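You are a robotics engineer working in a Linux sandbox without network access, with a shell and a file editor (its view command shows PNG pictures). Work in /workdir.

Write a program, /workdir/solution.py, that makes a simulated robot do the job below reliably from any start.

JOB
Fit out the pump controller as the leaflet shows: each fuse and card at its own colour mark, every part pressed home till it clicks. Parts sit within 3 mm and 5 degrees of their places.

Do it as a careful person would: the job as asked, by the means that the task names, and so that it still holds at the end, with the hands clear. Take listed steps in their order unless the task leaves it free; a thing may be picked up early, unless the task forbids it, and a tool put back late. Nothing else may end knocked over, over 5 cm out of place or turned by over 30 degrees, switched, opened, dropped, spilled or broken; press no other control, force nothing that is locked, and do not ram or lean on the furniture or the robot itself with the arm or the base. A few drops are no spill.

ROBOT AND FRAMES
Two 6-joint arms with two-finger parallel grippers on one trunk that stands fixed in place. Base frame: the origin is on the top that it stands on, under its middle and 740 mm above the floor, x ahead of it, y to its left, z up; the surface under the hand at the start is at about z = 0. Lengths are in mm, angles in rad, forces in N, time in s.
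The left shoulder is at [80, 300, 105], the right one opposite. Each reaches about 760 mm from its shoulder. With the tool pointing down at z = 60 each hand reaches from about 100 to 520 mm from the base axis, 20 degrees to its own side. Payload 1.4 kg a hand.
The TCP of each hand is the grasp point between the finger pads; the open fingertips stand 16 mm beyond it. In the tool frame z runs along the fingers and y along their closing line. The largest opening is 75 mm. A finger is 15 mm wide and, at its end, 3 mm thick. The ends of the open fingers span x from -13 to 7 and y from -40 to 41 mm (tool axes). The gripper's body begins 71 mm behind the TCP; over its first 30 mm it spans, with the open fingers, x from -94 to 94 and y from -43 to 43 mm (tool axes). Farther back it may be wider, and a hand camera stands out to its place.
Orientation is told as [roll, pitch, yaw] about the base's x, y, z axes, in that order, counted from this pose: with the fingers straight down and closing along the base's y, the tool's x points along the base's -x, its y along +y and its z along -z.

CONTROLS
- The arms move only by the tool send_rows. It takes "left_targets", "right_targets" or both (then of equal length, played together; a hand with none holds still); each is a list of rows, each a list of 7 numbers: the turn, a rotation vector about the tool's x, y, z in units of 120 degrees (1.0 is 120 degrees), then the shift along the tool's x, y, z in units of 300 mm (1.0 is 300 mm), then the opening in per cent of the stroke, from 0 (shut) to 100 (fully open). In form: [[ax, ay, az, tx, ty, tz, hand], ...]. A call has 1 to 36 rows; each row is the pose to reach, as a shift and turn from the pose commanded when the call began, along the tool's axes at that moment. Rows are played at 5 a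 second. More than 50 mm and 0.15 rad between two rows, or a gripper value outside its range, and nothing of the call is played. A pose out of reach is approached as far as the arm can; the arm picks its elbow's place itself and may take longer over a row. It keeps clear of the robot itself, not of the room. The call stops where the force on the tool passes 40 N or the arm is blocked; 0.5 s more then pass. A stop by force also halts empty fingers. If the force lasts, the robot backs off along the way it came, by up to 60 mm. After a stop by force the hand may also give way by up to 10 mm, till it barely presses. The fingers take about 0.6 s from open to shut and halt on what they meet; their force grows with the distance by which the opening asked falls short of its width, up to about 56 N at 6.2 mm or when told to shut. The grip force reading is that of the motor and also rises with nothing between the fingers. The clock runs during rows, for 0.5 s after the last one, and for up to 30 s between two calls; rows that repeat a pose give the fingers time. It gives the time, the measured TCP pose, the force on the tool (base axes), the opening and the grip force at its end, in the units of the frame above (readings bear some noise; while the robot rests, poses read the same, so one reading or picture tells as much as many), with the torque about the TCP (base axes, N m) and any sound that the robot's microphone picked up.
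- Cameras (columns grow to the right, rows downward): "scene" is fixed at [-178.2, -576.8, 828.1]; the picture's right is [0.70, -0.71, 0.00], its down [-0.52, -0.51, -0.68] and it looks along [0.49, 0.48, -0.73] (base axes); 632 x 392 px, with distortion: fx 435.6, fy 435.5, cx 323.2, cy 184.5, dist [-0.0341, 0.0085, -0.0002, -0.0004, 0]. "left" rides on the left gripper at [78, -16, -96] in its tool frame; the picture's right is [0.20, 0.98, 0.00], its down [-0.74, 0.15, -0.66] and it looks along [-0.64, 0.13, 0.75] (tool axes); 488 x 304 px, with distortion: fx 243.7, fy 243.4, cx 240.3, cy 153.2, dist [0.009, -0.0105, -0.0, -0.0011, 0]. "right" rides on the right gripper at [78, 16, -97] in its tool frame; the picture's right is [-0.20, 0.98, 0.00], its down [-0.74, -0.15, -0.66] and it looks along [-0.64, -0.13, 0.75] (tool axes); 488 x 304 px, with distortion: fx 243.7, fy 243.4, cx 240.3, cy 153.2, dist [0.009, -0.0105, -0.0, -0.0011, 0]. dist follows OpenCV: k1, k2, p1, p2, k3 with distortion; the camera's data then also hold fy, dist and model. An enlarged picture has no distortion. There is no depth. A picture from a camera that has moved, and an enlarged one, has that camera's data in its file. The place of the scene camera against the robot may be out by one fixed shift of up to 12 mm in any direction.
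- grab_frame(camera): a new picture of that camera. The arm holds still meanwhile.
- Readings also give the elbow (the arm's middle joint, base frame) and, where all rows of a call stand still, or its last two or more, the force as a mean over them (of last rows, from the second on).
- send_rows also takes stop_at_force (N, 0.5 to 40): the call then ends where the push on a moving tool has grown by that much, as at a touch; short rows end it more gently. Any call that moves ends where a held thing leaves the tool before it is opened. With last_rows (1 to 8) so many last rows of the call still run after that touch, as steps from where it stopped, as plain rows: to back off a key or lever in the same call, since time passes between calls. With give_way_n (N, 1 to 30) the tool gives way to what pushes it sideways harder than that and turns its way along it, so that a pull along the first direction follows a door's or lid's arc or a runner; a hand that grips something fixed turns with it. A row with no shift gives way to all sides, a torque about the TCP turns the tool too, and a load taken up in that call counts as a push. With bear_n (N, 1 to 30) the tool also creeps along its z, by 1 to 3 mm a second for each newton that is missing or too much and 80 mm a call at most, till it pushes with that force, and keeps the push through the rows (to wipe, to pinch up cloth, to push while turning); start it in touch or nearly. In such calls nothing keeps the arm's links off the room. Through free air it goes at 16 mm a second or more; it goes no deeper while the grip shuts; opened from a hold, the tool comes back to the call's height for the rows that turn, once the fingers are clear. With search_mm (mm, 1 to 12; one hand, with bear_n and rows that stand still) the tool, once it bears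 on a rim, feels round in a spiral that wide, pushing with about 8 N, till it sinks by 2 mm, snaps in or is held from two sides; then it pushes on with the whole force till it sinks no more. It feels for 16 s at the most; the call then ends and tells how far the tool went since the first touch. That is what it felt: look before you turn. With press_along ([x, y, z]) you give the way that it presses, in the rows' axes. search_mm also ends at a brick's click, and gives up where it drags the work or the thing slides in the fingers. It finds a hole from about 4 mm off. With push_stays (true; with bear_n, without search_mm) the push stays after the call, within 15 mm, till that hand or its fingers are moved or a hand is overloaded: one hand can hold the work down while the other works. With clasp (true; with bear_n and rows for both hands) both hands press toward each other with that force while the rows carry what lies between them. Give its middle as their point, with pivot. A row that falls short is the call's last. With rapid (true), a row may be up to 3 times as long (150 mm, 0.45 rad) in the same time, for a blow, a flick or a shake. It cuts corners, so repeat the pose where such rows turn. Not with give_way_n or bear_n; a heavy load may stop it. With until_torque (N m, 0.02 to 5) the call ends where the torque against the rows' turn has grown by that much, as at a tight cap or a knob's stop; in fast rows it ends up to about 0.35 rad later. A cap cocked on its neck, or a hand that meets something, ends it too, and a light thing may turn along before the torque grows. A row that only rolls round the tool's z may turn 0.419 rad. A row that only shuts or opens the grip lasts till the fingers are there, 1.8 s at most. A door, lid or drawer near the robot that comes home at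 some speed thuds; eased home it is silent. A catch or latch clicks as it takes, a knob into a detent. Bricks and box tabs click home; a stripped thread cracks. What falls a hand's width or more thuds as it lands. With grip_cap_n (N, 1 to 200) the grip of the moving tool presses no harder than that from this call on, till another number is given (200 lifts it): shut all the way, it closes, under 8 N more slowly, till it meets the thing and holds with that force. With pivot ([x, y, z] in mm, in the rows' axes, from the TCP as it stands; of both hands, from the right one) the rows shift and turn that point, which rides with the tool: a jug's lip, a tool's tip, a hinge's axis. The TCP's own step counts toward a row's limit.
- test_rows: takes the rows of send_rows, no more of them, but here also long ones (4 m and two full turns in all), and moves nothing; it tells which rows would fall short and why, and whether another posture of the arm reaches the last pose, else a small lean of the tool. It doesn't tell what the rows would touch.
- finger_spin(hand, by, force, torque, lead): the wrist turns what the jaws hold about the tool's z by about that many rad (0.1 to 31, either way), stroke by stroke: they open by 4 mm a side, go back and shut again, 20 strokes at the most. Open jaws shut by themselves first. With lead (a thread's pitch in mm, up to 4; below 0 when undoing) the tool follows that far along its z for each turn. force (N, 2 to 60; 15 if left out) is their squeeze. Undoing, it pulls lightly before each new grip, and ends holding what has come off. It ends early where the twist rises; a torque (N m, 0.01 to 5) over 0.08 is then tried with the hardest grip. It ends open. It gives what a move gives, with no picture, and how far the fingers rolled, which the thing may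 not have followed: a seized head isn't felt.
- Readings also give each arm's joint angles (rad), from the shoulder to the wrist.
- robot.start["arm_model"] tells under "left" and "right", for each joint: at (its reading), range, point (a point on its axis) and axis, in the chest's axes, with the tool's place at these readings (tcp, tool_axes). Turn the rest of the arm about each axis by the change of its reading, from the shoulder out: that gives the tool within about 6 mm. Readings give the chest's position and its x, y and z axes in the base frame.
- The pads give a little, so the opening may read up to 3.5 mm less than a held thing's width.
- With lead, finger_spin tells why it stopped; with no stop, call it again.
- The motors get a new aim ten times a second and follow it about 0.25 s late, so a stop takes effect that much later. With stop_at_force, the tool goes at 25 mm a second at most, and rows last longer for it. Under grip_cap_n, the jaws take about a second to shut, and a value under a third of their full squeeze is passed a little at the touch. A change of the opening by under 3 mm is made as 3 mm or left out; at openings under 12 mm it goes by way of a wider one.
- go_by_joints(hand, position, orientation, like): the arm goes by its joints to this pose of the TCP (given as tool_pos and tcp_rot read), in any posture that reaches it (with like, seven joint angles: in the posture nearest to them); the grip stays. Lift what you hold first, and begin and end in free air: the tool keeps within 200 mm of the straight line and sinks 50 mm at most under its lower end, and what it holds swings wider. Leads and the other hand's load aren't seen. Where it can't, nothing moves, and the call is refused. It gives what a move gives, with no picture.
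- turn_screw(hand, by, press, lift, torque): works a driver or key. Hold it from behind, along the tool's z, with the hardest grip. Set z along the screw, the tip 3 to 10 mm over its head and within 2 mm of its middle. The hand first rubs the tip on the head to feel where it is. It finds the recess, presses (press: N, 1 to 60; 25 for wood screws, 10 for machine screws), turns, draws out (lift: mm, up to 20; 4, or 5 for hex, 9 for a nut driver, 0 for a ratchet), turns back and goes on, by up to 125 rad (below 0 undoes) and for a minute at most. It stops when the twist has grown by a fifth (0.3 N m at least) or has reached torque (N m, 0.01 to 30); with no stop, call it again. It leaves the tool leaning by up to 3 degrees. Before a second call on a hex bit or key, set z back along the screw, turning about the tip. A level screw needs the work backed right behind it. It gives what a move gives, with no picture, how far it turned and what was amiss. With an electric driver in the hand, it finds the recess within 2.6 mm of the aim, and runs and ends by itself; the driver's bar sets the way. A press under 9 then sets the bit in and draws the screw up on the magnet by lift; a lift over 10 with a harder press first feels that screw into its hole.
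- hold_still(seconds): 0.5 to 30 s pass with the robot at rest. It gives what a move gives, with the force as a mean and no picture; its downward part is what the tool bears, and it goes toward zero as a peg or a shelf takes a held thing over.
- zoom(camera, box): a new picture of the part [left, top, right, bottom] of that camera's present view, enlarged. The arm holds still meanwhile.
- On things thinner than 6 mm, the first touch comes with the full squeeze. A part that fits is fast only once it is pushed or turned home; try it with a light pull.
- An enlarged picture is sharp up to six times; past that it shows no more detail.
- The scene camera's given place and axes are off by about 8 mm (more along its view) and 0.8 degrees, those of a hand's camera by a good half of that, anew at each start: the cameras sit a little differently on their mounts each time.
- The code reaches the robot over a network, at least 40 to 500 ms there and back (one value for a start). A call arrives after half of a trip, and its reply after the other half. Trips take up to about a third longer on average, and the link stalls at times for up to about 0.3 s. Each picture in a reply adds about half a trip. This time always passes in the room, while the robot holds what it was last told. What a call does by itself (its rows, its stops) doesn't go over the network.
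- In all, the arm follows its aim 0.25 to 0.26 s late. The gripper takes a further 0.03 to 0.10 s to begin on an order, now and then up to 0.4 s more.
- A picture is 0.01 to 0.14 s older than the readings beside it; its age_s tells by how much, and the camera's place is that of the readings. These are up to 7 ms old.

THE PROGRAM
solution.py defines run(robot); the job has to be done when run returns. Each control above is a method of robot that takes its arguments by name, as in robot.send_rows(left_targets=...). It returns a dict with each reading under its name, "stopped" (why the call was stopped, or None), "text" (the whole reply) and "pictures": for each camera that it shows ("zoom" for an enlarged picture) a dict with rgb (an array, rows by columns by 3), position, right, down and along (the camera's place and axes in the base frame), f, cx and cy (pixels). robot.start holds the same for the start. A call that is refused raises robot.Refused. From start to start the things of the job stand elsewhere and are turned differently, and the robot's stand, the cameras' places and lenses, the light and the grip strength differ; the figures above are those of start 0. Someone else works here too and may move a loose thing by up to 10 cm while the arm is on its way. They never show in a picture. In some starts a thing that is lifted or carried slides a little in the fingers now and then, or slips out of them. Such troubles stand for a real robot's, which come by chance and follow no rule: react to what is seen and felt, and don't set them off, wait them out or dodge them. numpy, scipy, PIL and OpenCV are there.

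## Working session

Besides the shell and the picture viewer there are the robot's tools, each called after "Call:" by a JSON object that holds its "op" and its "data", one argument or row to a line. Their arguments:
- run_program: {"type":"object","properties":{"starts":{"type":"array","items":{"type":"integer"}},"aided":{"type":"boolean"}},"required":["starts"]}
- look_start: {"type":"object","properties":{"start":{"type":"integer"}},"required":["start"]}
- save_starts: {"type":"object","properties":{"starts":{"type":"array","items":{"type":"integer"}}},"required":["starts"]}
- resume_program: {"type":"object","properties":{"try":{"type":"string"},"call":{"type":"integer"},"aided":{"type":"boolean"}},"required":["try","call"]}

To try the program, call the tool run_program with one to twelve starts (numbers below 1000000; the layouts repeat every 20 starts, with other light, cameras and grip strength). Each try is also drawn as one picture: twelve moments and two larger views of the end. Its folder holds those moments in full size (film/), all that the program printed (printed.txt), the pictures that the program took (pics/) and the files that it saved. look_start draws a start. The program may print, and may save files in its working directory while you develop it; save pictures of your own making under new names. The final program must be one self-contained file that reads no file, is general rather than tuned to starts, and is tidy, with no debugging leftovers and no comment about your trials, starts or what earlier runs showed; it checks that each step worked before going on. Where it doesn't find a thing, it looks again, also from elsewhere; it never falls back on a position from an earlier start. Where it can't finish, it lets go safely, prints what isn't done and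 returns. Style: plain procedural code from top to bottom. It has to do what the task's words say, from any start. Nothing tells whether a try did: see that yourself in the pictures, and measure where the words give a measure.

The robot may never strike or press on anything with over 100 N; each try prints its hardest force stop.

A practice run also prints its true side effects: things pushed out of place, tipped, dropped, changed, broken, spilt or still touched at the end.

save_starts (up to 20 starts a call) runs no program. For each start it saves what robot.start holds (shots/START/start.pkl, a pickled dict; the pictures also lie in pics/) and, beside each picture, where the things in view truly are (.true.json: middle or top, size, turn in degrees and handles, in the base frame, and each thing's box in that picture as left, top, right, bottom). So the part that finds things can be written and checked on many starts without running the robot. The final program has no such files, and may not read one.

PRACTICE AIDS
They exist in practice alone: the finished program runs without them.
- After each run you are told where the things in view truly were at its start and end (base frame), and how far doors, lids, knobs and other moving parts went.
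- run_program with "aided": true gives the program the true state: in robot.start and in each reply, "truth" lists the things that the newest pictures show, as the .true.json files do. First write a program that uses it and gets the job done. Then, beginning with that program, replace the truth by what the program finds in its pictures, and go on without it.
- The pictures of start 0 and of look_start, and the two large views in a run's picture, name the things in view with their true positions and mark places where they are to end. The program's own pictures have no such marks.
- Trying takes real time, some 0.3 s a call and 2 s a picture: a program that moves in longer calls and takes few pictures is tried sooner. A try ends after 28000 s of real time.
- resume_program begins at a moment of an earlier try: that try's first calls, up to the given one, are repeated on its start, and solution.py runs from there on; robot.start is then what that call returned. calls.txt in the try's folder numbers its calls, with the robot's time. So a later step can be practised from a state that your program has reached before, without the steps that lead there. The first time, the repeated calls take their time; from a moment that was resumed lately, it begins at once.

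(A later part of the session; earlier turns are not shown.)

```bash
cd /workdir; cat src/g_space.py src/h_move.py src/j_grasp.py
```

```text
# ---------------------------------------------------------------- the hand's shape

FINGER_DEPTH = np.array([-16, -14.5, -8, 0, 8, 16, 25, 34, 43, 51, 60])
FINGER_BACK = np.array([-3.9, -5.5, -11.4, -17.9, -25.1, -32.6, -41.9, -54, -68, -91.5, -94])
FINGER_THICK = np.array([1.7, 2.95, 3.83, 5.13, 6.1, 8.14, 11.7, 15.2, 19, 21, 23])
HAND_BOXES = np.array([((-94, -43, -81), (9, 43, -59)), ((-91, -28, -140), (-16, 28, -81)), ((-16, -30, -125), (98, 30, -88))], float)
FULL_OPENING = 75.0


def finger_section(z):
    """Back edge, front edge and thickness of a finger at a height along the tool."""
    return np.interp(-z, FINGER_DEPTH, FINGER_BACK), 7 + (16 - z) / 25, np.interp(-z, FINGER_DEPTH, FINGER_THICK)


def signed(*excess):
    return np.sqrt(sum(np.maximum(e, 0) ** 2 for e in excess)) + np.minimum(functools.reduce(np.maximum, excess), 0)


def box_gap(points, low, high):
    return signed(*np.moveaxis(np.maximum(low - points, points - high), -1, 0))


def finger_gap(points, shut, wide):
    """Distance from points in the tool's frame to the room that the fingers sweep between two openings."""
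    x, y, z = points[..., 0], np.abs(points[..., 1]), points[..., 2]
    back, front, thick = finger_section(z)
    return signed(np.maximum(z - 16, -60 - z), np.maximum((back - x) * 0.75, x - front), np.maximum(shut / 2 - y, y - wide / 2 - thick))


def hand_gap(points, shut, wide):
    return functools.reduce(np.minimum, [box_gap(points, *box) for box in HAND_BOXES], finger_gap(points, shut, wide))


def hand_skin():
    """Points on the shut hand, and the way that each goes as it opens."""
    points = []
    for z, count in ((16, 4), (12, 3), (7, 3), (1, 4), (-7, 3), (-16, 4), (-28, 4), (-40, 4), (-51, 4)):
        back, front, thick = finger_section(z)
        points += [(x, side * y, z, side) for x in np.linspace(back, front, count) for y in (0, thick) for side in (-1, 1)]
    for (low, high), counts in zip(HAND_BOXES, ((4, 3, 2), (2, 2, 2), (3, 2, 2))):
        points += [point + (0,) for point in itertools.product(*map(np.linspace, low, high, counts))]
    points = np.array(points, np.float32)
    return points[:, :3], points[:, 3:] * EY.astype(np.float32)


HAND_SKIN, HAND_SPREAD = hand_skin()


def hand_points(width):
    return HAND_SKIN + HAND_SPREAD * np.asarray(width, np.float32)[..., None, None] / 2


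@functools.lru_cache(None)
def hand_mask(width, margin):
    """The hand as boxes that hide what lies behind them."""
    rows = [("hidden", HAND_BOXES[0, 0] - margin, HAND_BOXES[0, 1] + margin)]
    heights = 16, 14, 11, 8, 4, 0, -4, -8, -12, -16, -21, -26, -31, -36, -42, -48, -60
    for top, bottom in zip(heights, heights[1:]):
        back, front, thick = finger_section(bottom)
        inner = width / 2 - min(margin, 0.2 + margin / 2)
        rows += [("hidden", (back - margin, inner, bottom), (front + margin, width / 2 + thick + margin, top + margin)),
                 ("hidden", (back - margin, -width / 2 - thick - margin, bottom), (front + margin, -inner, top + margin))]
    return solid(rows)


# ---------------------------------------------------------------- room to move

LOWEST = np.array([-2.0, -3.05, 0.2, -1.28, -1.4, -2.04])
HIGHEST = np.array([2.0, 0.3, 2.75, 1.765, 1.4, 2.04])
BALL_RADII = np.array([52, 45, 40, 40, 52, 46, 40, 40, 40, 46, 46, 36, 38, 32, 26, 28, 28, 28, 28, 30, 20])
HAND_BALLS = np.array([(-44, 0, -125), (-50, 0, -95), (80, 0, -107), (25, 0, -105), (-72, 22, -65), (-72, -22, -65),
                       (-12, 22, -65), (-12, -22, -65), (-22, 0, -28), (-4, 0, 0)], float)
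SHELF = np.array([(10, 425, 335), (430, 1100, 520)], float)
TRAVEL_HEIGHT = 76.0


def joint_room(q):
    return np.minimum(q - LOWEST, HIGHEST - q).min(-1)


def balls(arm, q):
    """The middles of balls that cover the arm, from its foot to its fingertips."""
    points, axes, T = linkage(q + arm["state"][6:12])
    foot, shoulder, elbow, wrist, centre = np.moveaxis(points, -2, 0)[:5]
    along = unit(wrist - elbow)
    corner = elbow + 14 * along + 58 * np.cross(along, axes[..., 2, :])
    links = [foot * 0.45, shoulder] + [shoulder + (elbow - shoulder) * share for share in (0.33, 0.66, 1)]
    links += [corner + (wrist - corner) * share for share in (0, 0.25, 0.5, 0.75, 1)] + [centre - 22 * axes[..., 4, :]]
    return apply(base_pose(arm, arm["state"]), np.concatenate([np.stack(links, -2), apply(T, HAND_BALLS)], -2))


def room_gap(arm, q):
    """How far the arm stays from walls, shelf, leaflet, the camera stand and its own foot."""
    middles = balls(arm, q)
    x, y, z = np.moveaxis(middles, -1, 0)
    leaflet = signed((222 + 0.41 * z - x) * 0.925, np.abs(y) - 235, z - 300)
    gaps = functools.reduce(np.minimum, [415 - x, y + 695, leaflet, box_gap(middles, *SHELF)]) - BALL_RADII
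    stand = apply(arm["base"] @ inverse(arm["foot"]), np.linspace((-10, 20, 20), (-169, 18, 569), 7))
    pole = np.linalg.norm(middles[..., None, :] - stand, axis=-1).min(-1) - 50 - BALL_RADII
    own = np.linalg.norm(middles[..., 11:, None, :] - middles[..., None, :4, :], axis=-1) - BALL_RADII[11:, None] - BALL_RADII[:4]
    return functools.reduce(np.minimum, [gaps.min(-1), pole.min(-1), own.min((-1, -2)) - 12, (z - BALL_RADII)[..., 4:12].min(-1) - 50])


def arms_gap(arm, q, other, other_q):
    """How far two arms stay apart, leaving out hand against hand."""
    gaps = np.linalg.norm(balls(arm, q)[..., None, :] - balls(other, other_q)[..., None, :, :], axis=-1) - BALL_RADII[:, None] - BALL_RADII
    gaps[..., 12:, 12:] = 1e3
    return gaps.min((-1, -2))


def load_points(arm):
    """Points on the hand and on what it holds, in the tool's frame."""
    points = hand_points(max(arm["width"], arm["opening"]))
    return points if arm["part"] is None else np.r_[points, apply(arm["in_hand"], arm["part"]["model"]["skin"])]


def path_gap(arm, other, path):
    """For each posture: the least distance to the room and to the other arm, less what is wanted there."""
    T, other_T = tool_pose(arm, path), tool_pose(other)
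    gaps = np.minimum(room_gap(arm, path) - 6, arms_gap(arm, path, other, other["q"]) - 8)
    for i in np.flatnonzero(np.linalg.norm(T[:, :3, 3] - other_T[:3, 3], axis=1) < 330):
        between = inverse(other_T) @ T[i]
        gaps[i] = min(gaps[i], hand_gap(apply(between, load_points(arm)), 0, other["width"]).min() - 8,
                      hand_gap(apply(inverse(between), load_points(other)), 0, arm["width"]).min() - 8)
    return gaps


def lowest_point(arm, T):
    return (T[..., 2, :3] @ load_points(arm).T).min(-1) + T[..., 2, 3]


def spread(corners, step=0.06):
    """Postures along straight lines between the given ones."""
    legs = [np.linspace(a, b, int(np.abs(b - a).max() / step) + 2)[1:] for a, b in zip(corners, corners[1:])]
    return np.concatenate([corners[:1]] + legs)


def raised(arm, q):
    """A posture above the given one, high enough to travel; far out, the tool has to lean and draw in for that."""
    T = tool_pose(arm, q)
    if lowest_point(arm, T) >= TRAVEL_HEIGHT:
        return q
    out = unit((T[:3, 3] - arm["base"][:3, 3]) * (1, 1, 0))
    for lean, inward in itertools.product(range(0, 50, 6), (0, 25)):
        high = shift(-inward * out) @ about(apply(T, TIP), lean * DEG * np.cross(out, EZ)) @ T
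        above = posture(arm, shift(0, 0, TRAVEL_HEIGHT + 3 - lowest_point(arm, high)) @ high)
        if joint_room(above) > 0:
            break
    return np.clip(above, LOWEST, HIGHEST)


def tucked(bearing, roll=0.0):
    return np.array([bearing, -1.95, 1.9, 1.55, 0, roll])


def route(arm, other, goal):
    """A free way to a posture, or None."""
    first, last = raised(arm, arm["q"]), raised(arm, goal)
    middle, up = (first + last) / 2, np.array([0, -0.2, -0.05, 0, 0, 0])
    detours = [[], [middle + up * 0.5], [middle + up * 1.2], [tucked(middle[0], middle[5])], [last + up], [first + up],
               [tucked(first[0], first[5]), tucked(last[0], last[5])]]
    chance = np.random.default_rng(0)
    detours += [[end + chance.normal(0, scatter, 6) * (1, 0.6, 0.6, 1, 1, 1) for end in ends]
                for scatter in np.linspace(0.15, 0.6, 40) for ends in ((middle,), (first, last))]
    allowed = min(0, path_gap(arm, other, np.array([arm["q"], first, last, goal])).min() - 1)
    if path_gap(arm, other, np.array([last, goal])).min() < -6:
        return None
    for detour in detours:
        if all(joint_room(via) > 0 for via in detour):
            path = spread([first] + detour + [last])
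            if lowest_point(arm, tool_pose(arm, path)).min() > TRAVEL_HEIGHT - 4 and path_gap(arm, other, path).min() > allowed:
                return spread([arm["q"], first] + detour + [last, goal], 0.02)
    return None
# ---------------------------------------------------------------- moving

def other_arm(job, arm):
    return job["arms"]["right" if arm["name"] == "left" else "left"]


def send(job, arm, steps, opening=None, **options):
    """Play poses that are given in the tool's present axes."""
    if opening is not None:
        arm["opening"] = float(np.clip(opening, 0, FULL_OPENING))
    steps = np.array(steps)
    rows = np.c_[turn_vector(steps) / (120 * DEG), steps[:, :3, 3] / 300, np.full(len(steps), arm["opening"] * 100 / FULL_OPENING)]
    reply = job["robot"].send_rows(**{arm["name"] + "_targets": rows.tolist()}, **options)
    for each in job["arms"].values():
        take_reading(each, reply)
    return reply


def follow(job, arm, path, opening=None, pace=1.0):
    """Run through closely spaced postures, easing in and out. Returns why it stopped, if it did."""
    poses = forward(path)
    steps = inverse(poses[:-1]) @ poses[1:]
    cost = np.maximum(np.linalg.norm(steps[:, :3, 3], axis=1) / 44, np.linalg.norm(turn_vector(steps), axis=1) / 0.132) / pace
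    clock = np.r_[0, np.cumsum(cost + 1e-6)]
    strides = np.r_[0.5, np.ones(int(np.ceil(max(clock[-1] - 1.3, 0)))), 0.55, 0.25]
    moments = np.cumsum(strides) * clock[-1] / strides.sum()
    poses = forward(np.stack([np.interp(moments, clock, angles) for angles in path.T], 1))
    origin = forward(arm["q"])
    for chunk in np.array_split(poses, (len(poses) - 1) // 36 + 1):
        reply = send(job, arm, inverse(origin) @ chunk, opening)
        origin = chunk[-1]
        if reply["stopped"]:
            return reply["stopped"]
    return None


def travel(job, arm, goal, opening=None):
    """Go to a posture over everything on the bench; the other arm makes way if it has to."""
    other = other_arm(job, arm)
    for _ in range(3):
        path = route(arm, other, goal)
        if path is None and other["part"] is None and park(job, other):
            path = route(arm, other, goal)
        if path is None:
            return False
        if not follow(job, arm, path, opening):
            return True
    return False


def park(job, arm):
    for bearing in (0.3, 0, -0.3, 0.7):
        goal = tucked(bearing * SIDES[arm["name"]])
        if np.abs(goal - arm["q"]).max() < 0.05:
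            return True
        path = route(arm, other_arm(job, arm), goal)
        if path is not None:
            return not follow(job, arm, path)
    return False


def line(start, end, count):
    step = inverse(start) @ end
    spin, tip = turn_vector(step), apply(step, TIP) - TIP
    return np.array([nudge(start, np.r_[spin, tip] * share, TIP) for share in np.linspace(0, 1, count)])


def glide(job, arm, T, opening=None, pace=0.3):
    """Move the fingertips straight to a pose."""
    path = np.array([posture(arm, step) for step in line(tool_pose(arm), T, 7)])
    return follow(job, arm, np.clip(path, LOWEST - 0.012, HIGHEST + 0.012), opening, pace)


def steal_up(job, arm, T, way, within, tries=4, point=TIP):
    """Bring the tool to a pose along a direction. Each joint takes a short run-up, so that its friction always lags alike."""
    for _ in range(tries):
        goal = posture(arm, T)
        run = goal - posture(arm, shift(-5 * way) @ T)
        run = np.sign(run) * np.maximum(np.abs(run), RUN_UP)
        send(job, arm, inverse(forward(arm["q"])) @ forward(goal - run * np.array(SHARES)[:, None]))
        distance, angle = gap(tool_pose(arm), T, point)
        note("steal", departure(T, tool_pose(arm), point) / ([DEG] * 3 + [1] * 3), (arm["q"] - goal) * 1e3)
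        if np.hypot(distance, angle * 0.5) < within or distance > 10:
            break
    return distance


RUN_UP, SHARES = 0.014, (1, 1, 0.6, 0.3, 0.1, 0)
# ---------------------------------------------------------------- ways to hold a part
# A grasp is the tool's pose in the part's frame, with the width between the pads and a measure of how firm it is.

def section(model, axis, step):
    """Points across a part, where it begins and ends there along an axis, and whether those faces may be gripped."""
    lo, hi = model["lo"][model["hard"]], model["hi"][model["hard"]]
    sturdy = (lo[:, 2] >= 0) | (model["kind"] == "plug")
    counts = np.where(np.arange(3) == axis, 1, np.round(model["size"] / step)).astype(int)
    ticks = [middle + ((np.arange(n) + 0.5) / n - 0.5) * size for middle, size, n in zip(model["middle"], model["size"], counts)]
    points = np.stack(np.meshgrid(*ticks), -1).reshape(-1, 3) * (np.arange(3) != axis)
    swell = np.maximum(step - (hi - lo), 0) / 2
    inside = np.delete((points[:, None] > lo - swell) & (points[:, None] < hi + swell), axis, 2).all(2)
    begin, end = np.where(inside, lo[:, axis], 1e3), np.where(inside, hi[:, axis], -1e3)
    keep = inside.any(1)
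    return points[keep], begin.min(1)[keep], end.max(1)[keep], (sturdy[begin.argmin(1)] & sturdy[end.argmax(1)])[keep]


@functools.lru_cache(None)
def grasps(name):
    model, found = MODELS[name], []
    step = max(0.8, model["size"].max() / 45)
    for axis in range(3):
        points, begin, end, sturdy = section(model, axis, step)
        for sign, angle in itertools.product((-1, 1), range(0, 360, 15)):
            closing = np.eye(3)[axis] * sign
            ahead = turn(closing * angle * DEG) @ np.eye(3)[axis - 1]
            axes = np.array([np.cross(closing, ahead), closing, ahead]).T
            x, _, z = (points @ axes).T
            sideways = np.linspace(x.min() - 1, x.max() + 1, 9) - 1
            depths = z.min() - 16 + np.arange(3.4, min(np.ptp(z) + 5, 25), 0.7 if np.ptp(z) < 8 else 1.5)
            tools = np.array(list(itertools.product(sideways, [0], depths)))
            dx, dz = x - tools[:, :1], z - tools[:, 2:]
            back, front, _ = finger_section(dz)
            inside = np.minimum(np.minimum((dx - back) * 0.75, front - dx), 16 - dz)
            low = np.where(inside > -1.2, begin, 1e3).min(1, keepdims=True)
            high = np.where(inside > -1.2, end, -1e3).max(1, keepdims=True)
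            touch = (inside > 0.7) & (dz > -3) & sturdy & (begin < low + 0.45) & (end > high - 0.45)
            area = touch.sum(1) * step ** 2
            for i in np.flatnonzero(area > 14):
                across = np.eye(3)[axis] * (low[i, 0] + high[i, 0]) / 2
                found.append((pose(axes, axes @ tools[i] + across), high[i, 0] - low[i, 0], area[i], points[touch[i]].mean(0) + across))
    T, width, area, contact = (np.array(column, np.float32) for column in zip(*found))
    lever = np.linalg.norm(contact - model["middle"], axis=1) / np.linalg.norm(model["size"])
    return dict(T=T, width=width, contact=contact, firm=np.minimum(area / 70, 1) ** 0.5 * (1 - 0.4 * lever))


RELIEF_SPAN = 130
HAND_DISTANCE = np.linalg.norm(HAND_SKIN * (1, 0, 1) - TIP, axis=1)


def relief(things, place):
    """The heights round a place on a 1 mm grid, in layers that are widened by 0, 1, 2 ... mm."""
    far, side = 20000.0, 2 * RELIEF_SPAN + 1
    camera = pose(DOWN, (place[0], place[1], far))
    x, y = np.mgrid[-RELIEF_SPAN:RELIEF_SPAN + 1, -RELIEF_SPAN:RELIEF_SPAN + 1].reshape(2, -1)
    hits = [cast(dict(f=far, c=np.zeros(2)), placed(things, camera), chunk) for chunk in np.array_split(np.c_[-x, y] * 1.0, 12)]
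    layers = [np.maximum(far - np.concatenate([hit["depth"] for hit in hits]), 0).reshape(side, side).astype(np.float32)]
    for radius in range(22):
        layers.append(cv2.dilate(layers[-1], cv2.getStructuringElement((cv2.MORPH_RECT, cv2.MORPH_CROSS)[radius % 3 > 0], (3, 3))))
    return dict(layers=np.array(layers), corner=np.asarray(place[:2]) - RELIEF_SPAN)


def elbow_room(heights, tools, shut, wide):
    """For tool poses: by how many mm (up to 5) the hand may stray sideways as it comes in and shuts; -1 if it collides."""
    room = np.full(len(tools), 5)
    extra = np.clip((HAND_DISTANCE - 15) * 0.17, 0, 17).astype(int)
    lift = 0.2 + 0.07 * np.maximum(HAND_DISTANCE - 8, 0)
    for width, back in ((wide, 0), (shut, 0), ((shut + wide) / 2, 0), (wide, 9), (wide, 22)):
        live = np.flatnonzero(room >= 0)
        points = apply(tools[live], hand_points(width[live]) - back * EZ)
        i, j = np.moveaxis(np.clip(points[..., :2] - heights["corner"] + 0.5, 0, 2 * RELIEF_SPAN).astype(int), -1, 0)
        above = points[..., 2] - lift
        free = sum((above > heights["layers"][extra + radius, i, j]).all(1).astype(int) for radius in range(6))
        room[live] = np.minimum(room[live], free - 1)
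    return room
```

```bash
cd /workdir; cat src/i_look.py dev/hooks.py dev/lib.py dev/fake.py
```

```text
# ---------------------------------------------------------------- taking pictures

HAND_PICTURE = np.array([488.0, 304.0])
LINK_MASKS = (solid(block("hidden", 0, 0, 84, 210, 0, 8) + block("hidden", 8, 0, 104, 90, 0, 140)),
              solid(block("hidden", 132, 0, 360, 104, -50, 50)), solid(block("hidden", 126, 0, 350, 104, -50, 105)),
              solid([("hidden", (-115, -50, -290), (0, 50, -81))]), solid([("hidden", HAND_BOXES[2, 0], HAND_BOXES[2, 1])]))
STAND_MASK = solid(block("hidden", -15, 20, 120, 120, 0, 90))


def view_of(picture):
    image = cv2.GaussianBlur(picture["rgb"].astype(np.float32) / 255, (0, 0), 0.7)
    return dict(rgb=picture["rgb"], image=image, f=picture["f"], c=np.array([picture["cx"], picture["cy"]]))


def set_camera(view, camera):
    view.update(camera=camera, up=camera[2, :3])


def robot_masks(job, arm, margin):
    """The robot's own body, as it may show in this arm's camera."""
    things = [(STAND_MASK, arm["base"] @ inverse(arm["foot"]))]
    for each in job["arms"].values():
        base, T = base_pose(each, each["state"]), tool_pose(each)
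        q = each["q"] + each["state"][6:12]
        points = linkage(q)[0]
        things += [(LINK_MASKS[0], base), (hand_mask(round(each["width"] * 2) / 2, margin if each is arm else 4), T)]
        things += [(LINK_MASKS[i], base @ pose(spun(2, q[0]) @ spun(1, q[1:i + 1].sum()), points[i])) for i in (1, 2)[:2 - (each is arm)]]
        things += [(mask, T) for mask in LINK_MASKS[3:] if each is not arm]
    return things


def part_pose(job, part):
    for arm in job["arms"].values():
        if arm["part"] is part:
            return tool_pose(arm) @ arm["in_hand"]
    return part["T"]


def other_parts(job, but=None):
    return [(part["model"], part_pose(job, part)) for part in job["parts"] if part is not but and part["T"] is not None]


def finger_line(view, T, width):
    """Points on the fingers' contours that the hand's camera sees."""
    eye, points, ways = inverse(T)[:3, 3], [], []
    z = -FINGER_DEPTH[:8]
    back, front, thick = finger_section(z)
    for side in (-1, 1):
        runs = [np.c_[front, side * (width / 2 + thick), z][1:], np.array([(7, side * (width / 2 + y), 16) for y in (0.3, 1.4)])]
        if width > 10 and width / 2 - side * eye[1] > 8:
            runs.append(np.c_[np.r_[5, back], side * (width / 2 + 2.33 * np.maximum(-np.r_[16, z], 0) / 34), np.r_[16, z]][::-1])
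        for run in runs:
            for a, b in zip(run, run[1:]):
                points += [a + (b - a) * share for share in (0.15, 0.38, 0.62, 0.85)]
                ways += [unit(b - a) * side] * 4
    points = np.array(points)
    pixels = project(view, apply(T, points))
    across = unit(project(view, apply(T, points + 0.1 * np.array(ways))) - pixels)[:, ::-1] * (1, -1)
    return dict(points=points, pixels=pixels, across=across, change=np.full(points.shape, 0.35))


def measure_mount(job, arm):
    """Find where the camera sits on the hand, from the fingertips at three openings."""
    shots = []
    for opening in (75, 42, 15):
        send(job, arm, [np.eye(4)] * 3, opening)
        shots.append((view_of(job["robot"].zoom(camera=arm["name"], box=[120, 60, 370, 216])["pictures"]["zoom"]), arm["width"]))

    def seen(state):
        return inverse(mount_pose(arm, state))

    anchor, H = sensitivity(arm, seen, TIP)
    offsets, contrast = np.array(list(itertools.product(np.arange(-14, 14.1, 1.4), repeat=3))), 0
    for view, width in shots:
        contour = finger_line(view, anchor, width)
        light = np.log(cv2.GaussianBlur(view["image"], (0, 0), 1.5).max(2) + 0.05)
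        pixels = project(view, apply(anchor, contour["points"] + offsets[:, None]))
        step = sample(light, pixels + contour["across"] * 4) - sample(light, pixels - contour["across"] * 4)
        contrast = contrast + np.clip(step, -0.5, 0.5).sum((1, 2))
    T, prior = anchor @ shift(offsets[contrast.argmax()]), np.linalg.inv(H @ arm["doubt"] @ H.T)
    for reach in (6, 4, 3, 2, 2):
        contours = [finger_line(view, T, width) for view, width in shots]
        rows = np.concatenate([edge_rows(view, T, contour, TIP) for (view, _), contour in zip(shots, contours)])
        offset, clear = np.concatenate([match_edges(view, contour, reach) for (view, _), contour in zip(shots, contours)], 1)
        step, info = robust_step(rows, offset, clear ** 2, reach, prior, departure(anchor, T, TIP))
        T = nudge(T, step, TIP)
    support = np.mean(clear * np.exp(-0.5 * (offset - rows @ step) ** 2))
    note("mount", arm["name"], support, departure(anchor, T, TIP))
    if support > 0.35:
        learn(arm, seen, TIP, dict(T=T, info=info))
    return support > 0.35


def locate(job, arm, view):
    """Fit the kit to a picture and teach the arm's filter with it."""
    def seen(state):
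        return inverse(tool_pose(arm, state=state) @ mount_pose(arm, state))

    forget(arm)
    pivot = apply(tool_pose(arm), TIP)
    anchor, H = sensitivity(arm, seen, pivot)
    doubt = H @ arm["doubt"] @ H.T
    set_camera(view, inverse(anchor))
    others = placed(robot_masks(job, arm, 1.5) + other_parts(job), view["camera"])
    blur = view["f"] * (np.sqrt(np.trace(doubt[:3, :3])) + np.sqrt(np.trace(doubt[3:, 3:])) / 200)
    T, reach = anchor, int(np.clip(2 * blur, 3, 12))
    if blur > 6 and view["f"] < 300:
        T = inverse(best_turn(view, [(KIT, anchor)] + others, min(13, 2 * blur / view["f"] / DEG))) @ anchor
    reaches = [r for r in (12, 9, 6, 4) if r <= reach] + [3, 2, 2]
    fit = fit_edges([(view, np.eye(4), others)], KIT, T, np.linalg.inv(doubt), reaches, pivot, anchor)
    step = departure(anchor, fit["T"], pivot)
    good = fit["support"] > 0.36 and fit["count"] > (25 if arm["fixes"] else 300) and step @ np.linalg.solve(doubt, step) < 150
    note("fix", arm["name"], good, fit["support"], fit["count"], blur, step[:3] / DEG, step[3:])
    if good:
        learn(arm, seen, pivot, fit)
        arm["fixes"] += 1
    set_camera(view, inverse(seen(arm["state"])))
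    return good


def balance(arm, view, things):
    """Take the camera's colour cast out of a picture; the mat tells the cast."""
    if len(arm["hues"]) < 9 and view["fixed"]:
        pixels = pixel_grid(view, 9)
        pixels = pixels[cast(view, placed(things, view["camera"]), pixels)["colour"] == MAT]
        if len(pixels) > 100:
            hue = np.median(sample(view["image"], pixels[:, None])[:, 0], 0) / ALBEDO[MAT]
            arm["hues"].append(hue / hue.mean())
    if arm["hues"]:
        view["image"] = view["image"] / np.median(arm["hues"], 0).astype(np.float32)


def photograph(job, arm, place=None, span=None, subject=None, fix=True):
    """A picture by a hand's camera, whole or enlarged round a place, ready for finding parts in it."""
    size, middle = HAND_PICTURE, HAND_PICTURE / 2
    if place is not None:
        lens, spot = job["lenses"][arm["name"]], apply(inverse(tool_pose(arm) @ mount_pose(arm)), place)
        size = HAND_PICTURE * np.clip(span * lens["f"] / max(spot[2], 30) / HAND_PICTURE[1], 1 / 6, 1)
        middle = np.clip(project(lens, spot), size / 2, HAND_PICTURE - size / 2)
    view = view_of(job["robot"].zoom(camera=arm["name"], box=np.r_[middle - size / 2, middle + size / 2].tolist())["pictures"]["zoom"])
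    set_camera(view, tool_pose(arm) @ mount_pose(arm))
    view["fixed"] = fix and locate(job, arm, view)
    view["robot"] = robot_masks(job, arm, 1.5 if place is None else 0.6)
    view["things"] = [(KIT, np.eye(4))] + view["robot"] + other_parts(job, subject)
    balance(arm, view, view["things"])
    background(view, view["things"])
    return view


def find_kit(start):
    """The robot's frame in the kit's frame, roughly, from the scene camera."""
    picture = start["pictures"]["scene"]
    camera = camera_pose(picture)
    K = np.array([[picture["f"], 0, picture["cx"]], [0, picture.get("fy", picture["f"]), picture["cy"]], [0, 0, 1]])
    image = cv2.undistort(picture["rgb"], K, np.array(picture.get("dist", np.zeros(5)), float))
    view = view_of(dict(picture, rgb=image))
    x, y = np.meshgrid(np.arange(-116, 206, 8.0), np.arange(-380, 381, 8.0))
    above = dict(f=2000.0, c=np.zeros(2), up=-EZ)
    hit = cast(above, [(KIT, pose(DOWN, (0, 0, 2000)))], np.c_[-x.ravel(), y.ravel()])
    points, wanted = np.c_[x.ravel(), y.ravel(), 2000 - hit["depth"]], tones(shaded(above, hit))
    tone = tones(cv2.GaussianBlur(view["image"], (0, 0), 1.0))
    tone -= np.median(tone.reshape(-1, 3), 0) - tones(ALBEDO[TABLE] * 0.85)
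    best = np.array([330.0, 0, 0])
    for spans, counts, skip in (((80, 440, 0.2), (9, 45, 5), 5), ((14, 14, 0.06), (8, 8, 7), 1)):
        places = best + np.array(list(itertools.product(*map(np.linspace, np.negative(spans), spans, counts))))
        kits = inverse(camera) @ np.array([pose(turn(yaw * EZ), (a, b, 0)) for a, b, yaw in places])
        seen = sample(tone, project(view, apply(kits, points[::skip])))
        bare = np.exp(-0.5 * ((seen - tones(ALBEDO[TABLE]))[..., :2] ** 2).sum(2))
        best = places[(np.exp(-0.25 * ((seen - wanted[::skip]) ** 2).sum(2)) - bare).sum(1).argmax()]
    return inverse(pose(turn(best[2] * EZ), (best[0], best[1], 0)))


def in_sight(job, arm, cameras, points):
    """For each camera pose and point: pixels per mm on the bench there, or 0 where the shut fingers or the frame hide it."""
    lens = job["lenses"][arm["name"]]
    local = apply(inverse(cameras), points)
    u, v = np.moveaxis(project(lens, local), -1, 0)
    tip = project(lens, apply(inverse(mount_pose(arm)), TIP))
    free = (u > 25) & (u < 463) & (v > 22) & (v < 250) & (v < tip[1] - 25 + 1.1 * np.abs(u - tip[0])) & (local[..., 2] > 60)
    distance = np.linalg.norm(local, axis=-1)
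    return free * lens["f"] / distance * (cameras[..., 2, 3, None] / distance) ** 1.5


def lookouts(job, arm, count, heights):
    """Random postures from which the camera looks down on the bench."""
    chance = job["chance"]
    q = chance.uniform((-1.5, -2.5, 0.6, 0.2, -1.1, -1.95), (1.5, -0.6, 2.5, 1.72, 1.1, 1.95), (count, 6))
    T = tool_pose(arm, q)
    cameras = T @ mount_pose(arm)
    keep = (cameras[:, 2, 3] > heights[0]) & (cameras[:, 2, 3] < heights[1]) & (cameras[:, 2, 2] < -0.7)
    keep[keep] = lowest_point(arm, T[keep]) > TRAVEL_HEIGHT + (10 if arm["fixes"] else 40)
    other = other_arm(job, arm)
    keep[keep] = np.minimum(room_gap(arm, q[keep]), arms_gap(arm, q[keep], other, tucked(0.3 * SIDES[other["name"]])) - 40) > 25
    return q[keep], cameras[keep]


def first_fix(job, arm):
    """Look at the backplane till the arm knows where it is."""
    board = np.array(list(itertools.product(range(-90, 91, 30), range(-240, 241, 40), [20])), float)
    q, cameras = lookouts(job, arm, 30000, (220, 320))
    worth = in_sight(job, arm, cameras, board).sum(1)
    for _ in range(8):
        best = worth.argmax()
        if travel(job, arm, q[best], 0):
            photograph(job, arm)
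        worth = worth * (1 - 0.5 * np.exp(-np.sum((q - q[best]) ** 2, 1)))
        if arm["fixes"] >= 3:
            return True
    return arm["fixes"] > 0


def sweep(job, spots, times):
    """Pictures that show each spot on the bench so many times, as far as the arms can."""
    options = [(arm, *lookouts(job, arm, 40000, (150, 260))) for arm in job["arms"].values()]
    quality = np.clip((np.concatenate([in_sight(job, arm, cameras, spots) for arm, _, cameras in options]) - 0.45) / 0.55, 0, 1)
    choices = [(arm, each) for arm, q, _ in options for each in q]
    wanted, chosen, views = np.full(len(spots), float(times)), [], []
    while len(chosen) < 30:
        gain = np.minimum(quality, wanted).sum(1)
        best = gain.argmax()
        if gain[best] < max(0.012 * len(spots), 0.2):
            break
        chosen.append(choices[best])
        wanted = np.maximum(wanted - quality[best], 0)
        quality[[arm is choices[best][0] and np.abs(q - choices[best][1]).max() < 0.3 for arm, q in choices]] = 0
    for arm in job["arms"].values():
        stops = [q for owner, q in chosen if owner is arm]
        if stops:
            park(job, other_arm(job, arm))
        while stops:
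            q = stops.pop(int(np.argmin([np.linalg.norm(stop - arm["q"]) for stop in stops])))
            if travel(job, arm, q, 0):
                views.append(photograph(job, arm))
    return views


def viewpoint(job, place, taken, arms=None):
    """An arm and a posture for a close look at a place, from another side than the lines of sight taken before."""
    ways = np.array([turn(bearing * DEG * EZ) @ turn(slope * DEG * EY) @ -EZ for slope in (12, 30, 48) for bearing in range(0, 360, 30)])
    axes = np.array([facing(way) @ turn(spin * DEG * EZ) @ turn(-0.3 * EX) for way in ways for spin in range(0, 360, 20)])
    ways, best = np.repeat(ways, 18, 0), None
    for arm, distance in itertools.product(arms or job["arms"].values(), (200, 260)):
        cameras = np.tile(np.eye(4), (len(axes), 1, 1))
        cameras[:, :3, :3], cameras[:, :3, 3] = axes, place - distance * ways
        T = cameras @ inverse(mount_pose(arm))
        q = posture(arm, T)
        cost = np.abs(q - arm["q"]).max(1) * 0.3 + 2 * (1 + ways[:, 2]) + distance / 100
        cost += sum(4 * np.exp(-np.sum((ways - way) ** 2, 1) / 0.5) for way in taken)
        cost[(joint_room(q) < 0.03) | (lowest_point(arm, T) < TRAVEL_HEIGHT - 12) | (room_gap(arm, q) < 12)] = np.inf
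        if np.isfinite(cost.min()) and (best is None or cost.min() < best[0]):
            best = cost.min(), arm, q[cost.argmin()], ways[cost.argmin()]
    return best and best[1:]


def close_look(job, place, span, taken, subject=None):
    """An enlarged picture of a place; its line of sight is added to those taken."""
    found = viewpoint(job, place, taken)
    if found is None:
        return None
    arm, q, way = found
    taken.append(way)
    return photograph(job, arm, place, span, subject) if travel(job, arm, q, 0) else None


def new_job(robot):
    start = robot.start
    stand = find_kit(start)
    lenses = {name: dict(f=start["pictures"][name]["f"], c=np.array([start["pictures"][name][key] for key in ("cx", "cy")])) for name in SIDES}
    return dict(robot=robot, arms={name: new_arm(name, start, stand) for name in SIDES}, lenses=lenses, chance=np.random.default_rng(1),
                parts=[dict(name=name, model=MODELS[name], T=None) for name in ORDER])


def calibrate(job):
    for arm in job["arms"].values():
        park(job, arm)
    for arm in job["arms"].values():
        for _ in range(3):
            if measure_mount(job, arm):
                break
            travel(job, arm, job["chance"].permutation(lookouts(job, arm, 5000, (180, 260))[0])[0])
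        if not first_fix(job, arm):
            return False
        park(job, arm)
    return True


def bench_spots():
    spots = np.array(list(itertools.product(range(-225, 206, 30), range(-515, 486, 30), [15])), float)
    return spots[(np.abs(spots[:, 0]) > 70) | (np.abs(spots[:, 1]) > 130)]


# ---- development hooks
import pickle, time, sys, os, traceback, resource
np.set_printoptions(precision=2, suppress=True, linewidth=200)
_LOG = dict(calls=0, t=0.0, file=None, pics=0, truth={}, wall=time.time())


def note(*items):
    if _LOG["file"] is None:
        _LOG["file"] = open("notes.txt", "w") if "/runs/" in os.getcwd() or os.environ.get("NOTEFILE") or not os.getcwd().startswith("/workdir/dev") else sys.stdout
    print("%4d %6.1f p%d" % (_LOG["calls"], _LOG["t"], _LOG["pics"]), *["%.2f" % x if isinstance(x, (float, np.floating)) else x for x in items], file=_LOG["file"], flush=True)


class Logged:
    def __init__(self, robot):
        self.robot, self.start, self.Refused = robot, robot.start, robot.Refused
        self.file = open("log.pk", "wb")
        pickle.dump(robot.start, self.file)

    def __getattr__(self, name):
        def call(**k):
            r = getattr(self.robot, name)(**k)
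            _LOG["calls"] += 1
            _LOG["t"] = r.get("time_s", _LOG["t"])
            _LOG["pics"] += name == "zoom"
            for t in r.get("truth", []):
                _LOG["truth"][t["name"], tuple(t["centre"])] = t
            pickle.dump((name, k, r), self.file)
            self.file.flush()
            if r.get("stopped"):
                note("STOPPED", r["stopped"])
            return r
        return call


def keep(name, thing):
    pickle.dump(thing, open(name + ".pk", "wb"))


def slim(view):
    out = {k: v for k, v in view.items() if k in ("rgb", "f", "c", "camera", "up", "fixed")}
    out["gain"] = view["image"].mean((0, 1)) / (view["rgb"].mean((0, 1)) / 255)
    out["robot"] = [({k: m[k] for k in ("lo", "hi", "colour")}, T) for m, T in view["robot"]]
    out["n"] = _LOG["pics"]
    return out


_run = run


def run(robot):
    try:
        _run(Logged(robot))
    except Exception:
        note(traceback.format_exc())
        print(traceback.format_exc()[-600:])
    note("cpu", time.process_time(), "wall", time.time() - _LOG["wall"], "MB", resource.getrusage(resource.RUSAGE_SELF).ru_maxrss / 1024)
import sys,glob,os
os.environ["OPENBLAS_NUM_THREADS"]="1"
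sys.path.insert(0,'/workdir/dev')
from base import sheet
for f in sorted(glob.glob('/workdir/src/*.py')): exec(compile(open(f).read(),f,'exec'))
if 'run' not in dir(): run=None
exec(open('/workdir/dev/hooks.py').read())
def load(f): return pickle.load(open(f,'rb'))
def calls(run):
    f=open(f'/workdir/runs/{run}/log.pk','rb'); out=[]
    try:
        while True: out.append(pickle.load(f))
    except (EOFError,pickle.UnpicklingError): return out
def fat(s,extra=[]):
    v=dict(s); v['image']=cv2.GaussianBlur(s['rgb'].astype(np.float32)/255,(0,0),0.7)*np.float32(s['gain'])
    v['robot']=[(dict(m,corners=m['lo'][:,None]+CORNERS*(m['hi']-m['lo'])[:,None]),T) for m,T in s['robot']]
    v['things']=[(KIT,np.eye(4))]+v['robot']+extra; background(v,v['things']); return v
def draw(view,things,S=1,others=[]):
    im=cv2.resize(view['rgb'],None,fx=S,fy=S,interpolation=cv2.INTER_CUBIC); sc=placed(list(things)+list(others),view['camera'])
    for i in range(len(things)):
        for u,v in outline(view,sc,i,2)['pixels']: cv2.circle(im,(int((u+.5)*S),int((v+.5)*S)),0,(255,255,0) if i%2==0 else (255,0,255))
    return im
def myname(n):
    for k in MODELS:
        if all(w in n for w in k.split()): return k
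def crop(view,model,T,size=240,overlay=True,pad=1.15):
    loc=inverse(view['camera'])@T; c=apply(loc,model['middle']); u=project(view,c); r=np.linalg.norm(model['size'])/2*view['f']/np.linalg.norm(c)*pad
    k=size/(2*r); M=np.array([[k,0,size/2-k*u[0]],[0,k,size/2-k*u[1]]])
    im=cv2.warpAffine(view['rgb'],M,(size,size),flags=cv2.INTER_CUBIC)
    im=np.uint8(255*np.clip(im/255*1.15,0,1)**0.8)
    if overlay:
        for p in outline(view,[(model,loc)],0,max(2,5/k))['pixels']:
            a=M@np.r_[p,1]; cv2.circle(im,(int(a[0]+.5),int(a[1]+.5)),0,(255,255,0))
    return im
class Fake:
    Refused=Exception
    def __init__(s,n):
        s.start=load(f'../shots/{n}/start.pkl'); s.T={h:read_pose(s.start,h) for h in SIDES}; s.t=0; s.w={h:75 for h in SIDES}
    def send_rows(s,**k):
        for h in SIDES:
            if h+'_targets' in k:
                R=np.array(k[h+'_targets']); P=[np.eye(4)]+[pose(turn(r[:3]*120*DEG),r[3:6]*300) for r in R]; assert len(R)<=36
                for a,b in zip(P,P[1:]): d,an=gap(a,b); assert d<50 and an*DEG<.15,(d,an)
                s.T[h]=s.T[h]@P[-1]; s.t+=.2*len(R)+.8; s.w[h]=R[-1,6]*.75
        r=dict(stopped=None,time_s=s.t)
        for h in SIDES: r.update({h+'_tool_pos':s.T[h][:3,3],h+'_tcp_rot':Rotation.from_matrix(s.T[h][:3,:3]@DOWN).as_euler('xyz'),h+'_width':s.w[h]})
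        return r
```

```bash
cd /workdir; cat dev/x4.py; ls runs | tail -30; df -h /workdir | tail -1
```

```text
def start_number():
    return int(os.getcwd().split("start")[-1])


def seat_of(name, k=0):
    kind = name.split()[-1]
    if kind == "cooler": return seat_of("processor") @ shift(0, CHIP[1], 10.9)
    if kind == "fuse": k = FUSE_COLOURS.index(name.split()[0])
    if kind == "card": k = CARD_COLOURS.index(name.split()[0])
    return shift([top for each, top, _ in SOCKETS if each == kind][k])


def in_hand_fit(job, arm, loose):
    part = arm["part"]; model = part["model"]; T = part_pose(job, part)
    view = photograph(job, arm, apply(T, model["middle"]), np.linalg.norm(model["size"]) * 1.05 + 8, part, False)
    R = np.kron(np.eye(2), arm["in_hand"][:3, :3])
    doubt = R.T @ np.diag(np.array([1.2 * DEG, 4 * loose * DEG, 1.2 * DEG, loose, 0.6, loose]) ** 2) @ R
    fit = track(view, model, T, doubt)
    new = inverse(tool_pose(arm)) @ fit["T"]
    d = R @ departure(arm["in_hand"], new, model["middle"])
    note("in hand", fit["support"], fit["count"], d[:3] / DEG, d[3:], fit["colour"], np.sqrt(np.diag(R @ fit["doubt"] @ R.T)) / ([DEG] * 3 + [1] * 3))
    arm["in_hand"] = new
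    _LOG.setdefault("hand", []).append((part["name"], slim(view), fit["T"]))


def try_part(job, name, P, trials):
    part = [p for p in job["parts"] if p["name"] == name and p["T"] is None][0]; model = part["model"]
    span = np.linalg.norm(model["size"]) * 1.2 + 25
    view = close_look(job, P, span, [])
    fit = identify([view], name, P)[0]; part["T"] = fit["T"]; note("found", name, fit["colour"], fit["support"], fit["T"][2, :3])
    _LOG.setdefault("hand", []).append((name, slim(view), fit["T"]))
    for kind, top, _ in HOLDERS:
        if kind == model["kind"] and np.linalg.norm((P - top)[:2]) < 3: part["T"] = shift(top)
    seat = seat_of(name, 0); g = grasps(name); g = some(g, g["T"][:, 2, 2] < -.95)
    things = [(KIT, np.eye(4))] + other_parts(job, part); best = None
    room = elbow_room(relief(things, P), part["T"] @ g["T"], g["width"], g["width"] + 9)
    room2 = elbow_room(relief(things, seat[:3, 3]), seat @ g["T"], g["width"], g["width"] + 5)
    for arm in job["arms"].values():
        for twin in model["twins"]:
            q = posture(arm, part["T"] @ g["T"]); B = balls(arm, q)
            own = (np.linalg.norm(B[:, 11:, None] - B[:, None, :4], axis=-1) - BALL_RADII[11:, None] - BALL_RADII[:4]).min((1, 2))
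            ok = np.minimum(joint_room(q), joint_room(posture(arm, shift(0, 0, 25) @ seat @ twin @ g["T"])))
            score = np.where((ok > .06) & (room > 1) & (room2 > 1) & (own > 26) & (room_gap(arm, q) > 8), g["firm"] + .05 * (room + room2) - .05 * np.linalg.norm(g["contact"][:, :2], axis=1) - .3 * (g["width"] > 33) - 10 * (1 + g["T"][:, 2, 2]), -9)
            if best is None or score.max() > best[0]: best = score.max(), arm, some(g, score.argmax()), twin
    if best[0] < -5: note("no grasp"); return
    _, arm, g, twin = best; seat = seat @ twin; G = g["T"].astype(float)
    note("grasp", arm["name"], best[0], g["width"], g["firm"], G[:3, 3], G[:3, 1], G[:3, 2])
    park(job, other_arm(job, arm))
    if not travel(job, arm, posture(arm, part["T"] @ G @ shift(0, 0, -35)), g["width"] + 9): return note("no way")
    view = photograph(job, arm, apply(part["T"], model["middle"]), span + 40, part)
    fit = track(view, model, part["T"], np.linalg.inv(information(2.5, 2.5))); note("again", fit["colour"], fit["support"], *gap(fit["T"], part["T"]))
    if part["T"][2, 2] != 1: part["T"] = fit["T"]
    _LOG["hand"].append((name, slim(view), fit["T"]))
    goal = part["T"] @ G
    above = goal @ shift(0, 0, -float(model["hi"][:, 2].max() - G[2, 3] + 19))
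    glide(job, arm, above); steal_up(job, arm, above, goal[:3, 2], .6, 2)
    glide(job, arm, goal, pace=.12); note("at grasp", departure(goal, tool_pose(arm), TIP))
    arm["in_hand"] = inverse(tool_pose(arm)) @ part["T"]
    r = send(job, arm, [np.eye(4)] * 2, 0); note("shut", arm["width"], r[arm["name"] + "_gripper_force"])
    if abs(arm["width"] - g["width"] + 1) > 2:
        send(job, arm, [np.eye(4)] * 2, g["width"] + 9); glide(job, arm, shift(0, 0, 50) @ tool_pose(arm)); return
    arm["in_hand"] = shift(0, -apply(arm["in_hand"], g["contact"])[1], 0) @ arm["in_hand"]; arm["part"] = part
    glide(job, arm, shift(0, 0, 40) @ tool_pose(arm), pace=.2)
    in_hand_fit(job, arm, 1.5)
    length = -model["lo"][:, 2].min()
    travel(job, arm, posture(arm, shift(0, 0, length + 14) @ seat @ inverse(arm["in_hand"])))
    def where(tag, r=None):
        d = departure(seat, part_pose(job, part), -length * EZ)
        note(tag, "rot", d[:3] / DEG, "pos", d[3:], *([r[arm["name"] + "_contact_force"], arm["width"], r.get("heard"), r.get("the %s tool went since the first touch" % arm["name"]), (r["stopped"] or "")[28:90]] if r else []))
    rng = np.random.default_rng(_LOG["calls"])
    def spiral(R, twist):
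        k = np.arange(1, 37); radius = R * np.minimum((k / 27) ** .8, (36 - k) / 9); angle = k * 2 * np.pi / 6.3
        P = part_pose(job, part); H = inverse(tool_pose(arm)) @ pose(place=P[:3, 3])
        return [H @ pose(turn(twist * DEG * r / R * np.sin(a * .62) * EZ), (r * np.cos(a), r * np.sin(a), 0)) @ inverse(H) for r, a in zip(radius, angle)]
    for trial in range(12):
        off = rng.normal(0, (.8, .8, .3)); target = seat @ pose(turn(off[2] * DEG * EZ), (off[0], off[1], length + 4))
        if not trial % 4:
            glide(job, arm, shift(0, 0, 4) @ target @ inverse(arm["in_hand"]))
            photograph(job, arm, seat[:3, 3], 110, part); in_hand_fit(job, arm, 1.0)
        glide(job, arm, target @ inverse(arm["in_hand"]))
        steal_up(job, arm, target @ inverse(arm["in_hand"]), -EZ, 9, 1, apply(arm["in_hand"], -length * EZ)); where("hover")
        down = (tool_pose(arm)[:3, :3].T @ -EZ); along = dict(press_along=down.tolist())
        r = send(job, arm, [np.eye(4)] * 6, bear_n=3, **along); where("touch", r)
        kind = (trial + len(_LOG["hand"]) * 0 + start_number()) % 4
        if kind == 2: r = send(job, arm, [np.eye(4)] * 2, bear_n=10, search_mm=6, **along)
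        else: r = send(job, arm, spiral(*{0: (4, 0), 1: (7, 1.5), 3: (4.5, 1.5)}[kind]), bear_n={0: 3, 1: 6, 3: 1}[kind], **along)
        where("WIGGLE %s %d" % (name, kind), r)
        r = send(job, arm, [np.eye(4)] * 5, bear_n=7 if trial < 11 else 25, **along); where("sunk", r)
        r = send(job, arm, [shift(down * d) for d in (2, 4, 6, 8, 10)], stop_at_force=2); where("reset", r)
        for pull in range(3 * (trial < 11)):
            r = send(job, arm, [shift(-down * d) for d in np.arange(1, 6) * 3.4])
            if departure(seat, part_pose(job, part), -length * EZ)[5] > length + 4: break
            where("stuck", r)
    part["T"] = part_pose(job, part)
    r = send(job, arm, [np.eye(4)] * 3, g["width"] + 6); where("open", r); arm["part"] = None
    glide(job, arm, shift(0, 0, 45) @ tool_pose(arm))
    view = photograph(job, arm, seat[:3, 3], span + 20, part)
    fit = track(view, model, seat @ shift(0, 0, 2), np.linalg.inv(information(4, 3))); d = departure(seat, fit["T"], np.zeros(3)); part["T"] = fit["T"]
    note("RESULT", name, fit["support"], d[:3] / DEG, d[3:]); _LOG["hand"].append((name, slim(view), fit["T"])); keep("hand", _LOG["hand"])


def run(robot):
    job = new_job(robot)
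    calibrate(job)
    ym = np.mean([300 * SIDES[a["name"]] - base_pose(a, a["state"])[1, 3] for a in job["arms"].values()]); ym = round(ym / 50) * 50
    start = int(os.getcwd().split("start")[-1]); note("ymat", ym); keep("arms", job["arms"])
    done = set(); trials = [((0, 0, 0), 2), ((.8, 0, 0), 2), ((0, -1.5, 0), 3), ((0, 0, 2), 2), ((0, 0, 0), 1)]
    for (n, c), t in sorted(_LOG["truth"].items(), key=lambda k: "cooler" in k[0][0]):
        name = [k for k in MODELS if all(w in n for w in k.split())]
        if name and t["tilt"] < 10 and name[0] not in done and name[0].split()[-1] in {18: "wireless relay", 7: "card fuse", 8: "converter relay", 5: "relay converter", 17: "fuse", 4: "wireless processor", 38: "processor cooler", 27: "wireless plug processor"}[start] and len(done) < 2:
            done.add(name[0])
            try: try_part(job, name[0], np.array(c) - (330, ym, 0), None)
            except Exception: note(traceback.format_exc())
008_start7
009_start7
010_start12
010_start2
010_start4
010_start8
011_start17
011_start18
011_start27
011_start5
011_start7
011_start8
012_start11
012_start17
012_start18
012_start2
012_start4
012_start5
012_start7
012_start8
013_start17
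013_start18
013_start27
013_start38
013_start4
013_start5
013_start7
013_start8
014_start0
014_start1
/dev/vda        252G  3.7G   78G   5% /
```

```bash
cd /workdir; ls runs/013_start18 runs/013_start18/film | head -40; grep -n -i -E "relay|STOP|no way|grasp" runs/013_start18/notes.txt | cut -c1-220 | head -30; ls shots | tr '\n' ' '
```

```text
runs/013_start18:
arms.pk
calls.txt
film
film.png
hand.pk
log.pk
notes.txt
pics
printed.txt
solution.py

runs/013_start18/film:
00_0s.png
01_19s.png
02_47s.png
03_65s.png
04_92s.png
05_128s.png
06_154s.png
07_211s.png
08_274s.png
09_325s.png
10_422s.png
11_475s.png
12:  26   49.5 p13 grasp left 1.00 25.00 0.51 [-1.   0.  16.6] [-0. -1. -0.] [-0.  0. -1.]
17:  32   61.8 p14 at grasp [-0.   -0.   -0.   -0.2   0.56 -0.93]
25:  43   91.9 p17 STOPPED stopped in row 2 (left hand): it sank and bears again, or is held from two sides; the commanded pose is now the measured one
28:  45   94.7 p17 STOPPED stopped in row 2 (left hand): the force on the tool changed by as much as was asked; the commanded pose now lies on the row's line, as far along as the tool got
36:  53  113.7 p17 STOPPED stopped in row 2 (left hand): the force on the tool changed by as much as was asked; the commanded pose now lies on the row's line, as far along as the tool got
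43:  60  131.2 p17 STOPPED stopped in row 2 (left hand): the force on the tool changed by as much as was asked; the commanded pose now lies on the row's line, as far along as the tool got
50:  67  149.0 p17 STOPPED stopped in row 2 (left hand): the force on the tool changed by as much as was asked; the commanded pose now lies on the row's line, as far along as the tool got
59:  77  178.2 p19 STOPPED stopped in row 2 (left hand): the force on the tool changed by as much as was asked; the commanded pose now lies on the row's line, as far along as the tool got
66:  84  196.0 p19 STOPPED stopped in row 2 (left hand): the force on the tool changed by as much as was asked; the commanded pose now lies on the row's line, as far along as the tool got
73:  91  213.8 p19 STOPPED stopped in row 2 (left hand): the force on the tool changed by as much as was asked; the commanded pose now lies on the row's line, as far along as the tool got
80:  98  231.2 p19 STOPPED stopped in row 2 (left hand): the force on the tool changed by as much as was asked; the commanded pose now lies on the row's line, as far along as the tool got
87: 106  254.4 p21 STOPPED stopped in row 2 (left hand): it sank and bears again, or is held from two sides; the commanded pose is now the measured one
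90: 108  257.1 p21 STOPPED stopped in row 2 (left hand): the force on the tool changed by as much as was asked; the commanded pose now lies on the row's line, as far along as the tool got
98: 116  276.4 p21 STOPPED stopped in row 2 (left hand): the force on the tool changed by as much as was asked; the commanded pose now lies on the row's line, as far along as the tool got
105: 123  293.8 p21 STOPPED stopped in row 2 (left hand): the force on the tool changed by as much as was asked; the commanded pose now lies on the row's line, as far along as the tool got
112: 130  311.2 p21 STOPPED stopped in row 2 (left hand): the force on the tool changed by as much as was asked; the commanded pose now lies on the row's line, as far along as the tool got
118: 135  317.6 p23 found relay 2.19 0.48 [ 0.04  0.04 -1.  ]
119: 135  317.6 p23 grasp right 1.45 25.50 0.96 [ 0.   -2.33 17.12] [-1. -0. -0.] [ 0.  0. -1.]
124: 141  329.4 p24 at grasp [ 0.01  0.   -0.    0.02 -0.16 -0.24]
132: 151  354.9 p27 WIGGLE relay 2 rot [-1.08 -0.77 -0.5 ] pos [ 3.5  -9.48 21.53] [1.0, -4.1, -1.1] 25.10 None None 
138: 158  362.8 p27 WIGGLE relay 3 rot [-0.8  -0.94 -0.73] pos [ 4.72 -7.38 28.42] [2.3, -5.1, -1.4] 25.10 None None 
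144: 165  370.7 p27 WIGGLE relay 0 rot [ 0.37 -1.01  0.13] pos [ 2.97 -0.52 28.67] [3.9, -4.6, 0.1] 25.10 None None 
150: 172  378.4 p27 WIGGLE relay 1 rot [ 0.76 -1.01  0.13] pos [ 2.87  1.28 30.09] [1.3, -5.6, -1.4] 25.10 None None 
158: 182  400.2 p29 WIGGLE relay 2 rot [ 0.65 -0.67  0.47] pos [ 2.22  2.85 29.84] [3.5, -5.8, -0.1] 25.10 None None 
164: 189  408.5 p29 WIGGLE relay 3 rot [ 0.82 -0.68  0.24] pos [ 1.83  3.52 29.05] [4.5, -5.6, -0.4] 25.10 None None 
170: 196  416.2 p29 WIGGLE relay 0 rot [ 0.65 -0.5   0.48] pos [ 1.63  2.75 29.43] [4.8, -5.5, 0.7] 25.10 None None 
176: 203  424.1 p29 WIGGLE relay 1 rot [ 0.54 -0.5   0.48] pos [ 1.23  2.88 28.52] [3.6, -5.8, 1.5] 25.10 None None 
184: 213  445.7 p31 WIGGLE relay 2 rot [ 0.87 -0.35  0.02] pos [ 0.72  2.98 29.21] [3.8, -4.6, -0.6] 25.10 None None 
190: 220  453.5 p31 WIGGLE relay 3 rot [ 1.05 -0.18 -0.03] pos [ 0.34  3.26 29.11] [4.1, -4.9, 0.9] 25.10 None None 
196: 227  461.2 p31 WIGGLE relay 0 rot [ 0.93 -0.75 -0.17] pos [ 0.92  2.61 29.95] [3.4, -5.5, 0.8] 25.10 None None 
0 1 10 11 12 13 14 15 16 17 18 19 2 20 21 27 3 4 47 5 6 7 8 9 
```

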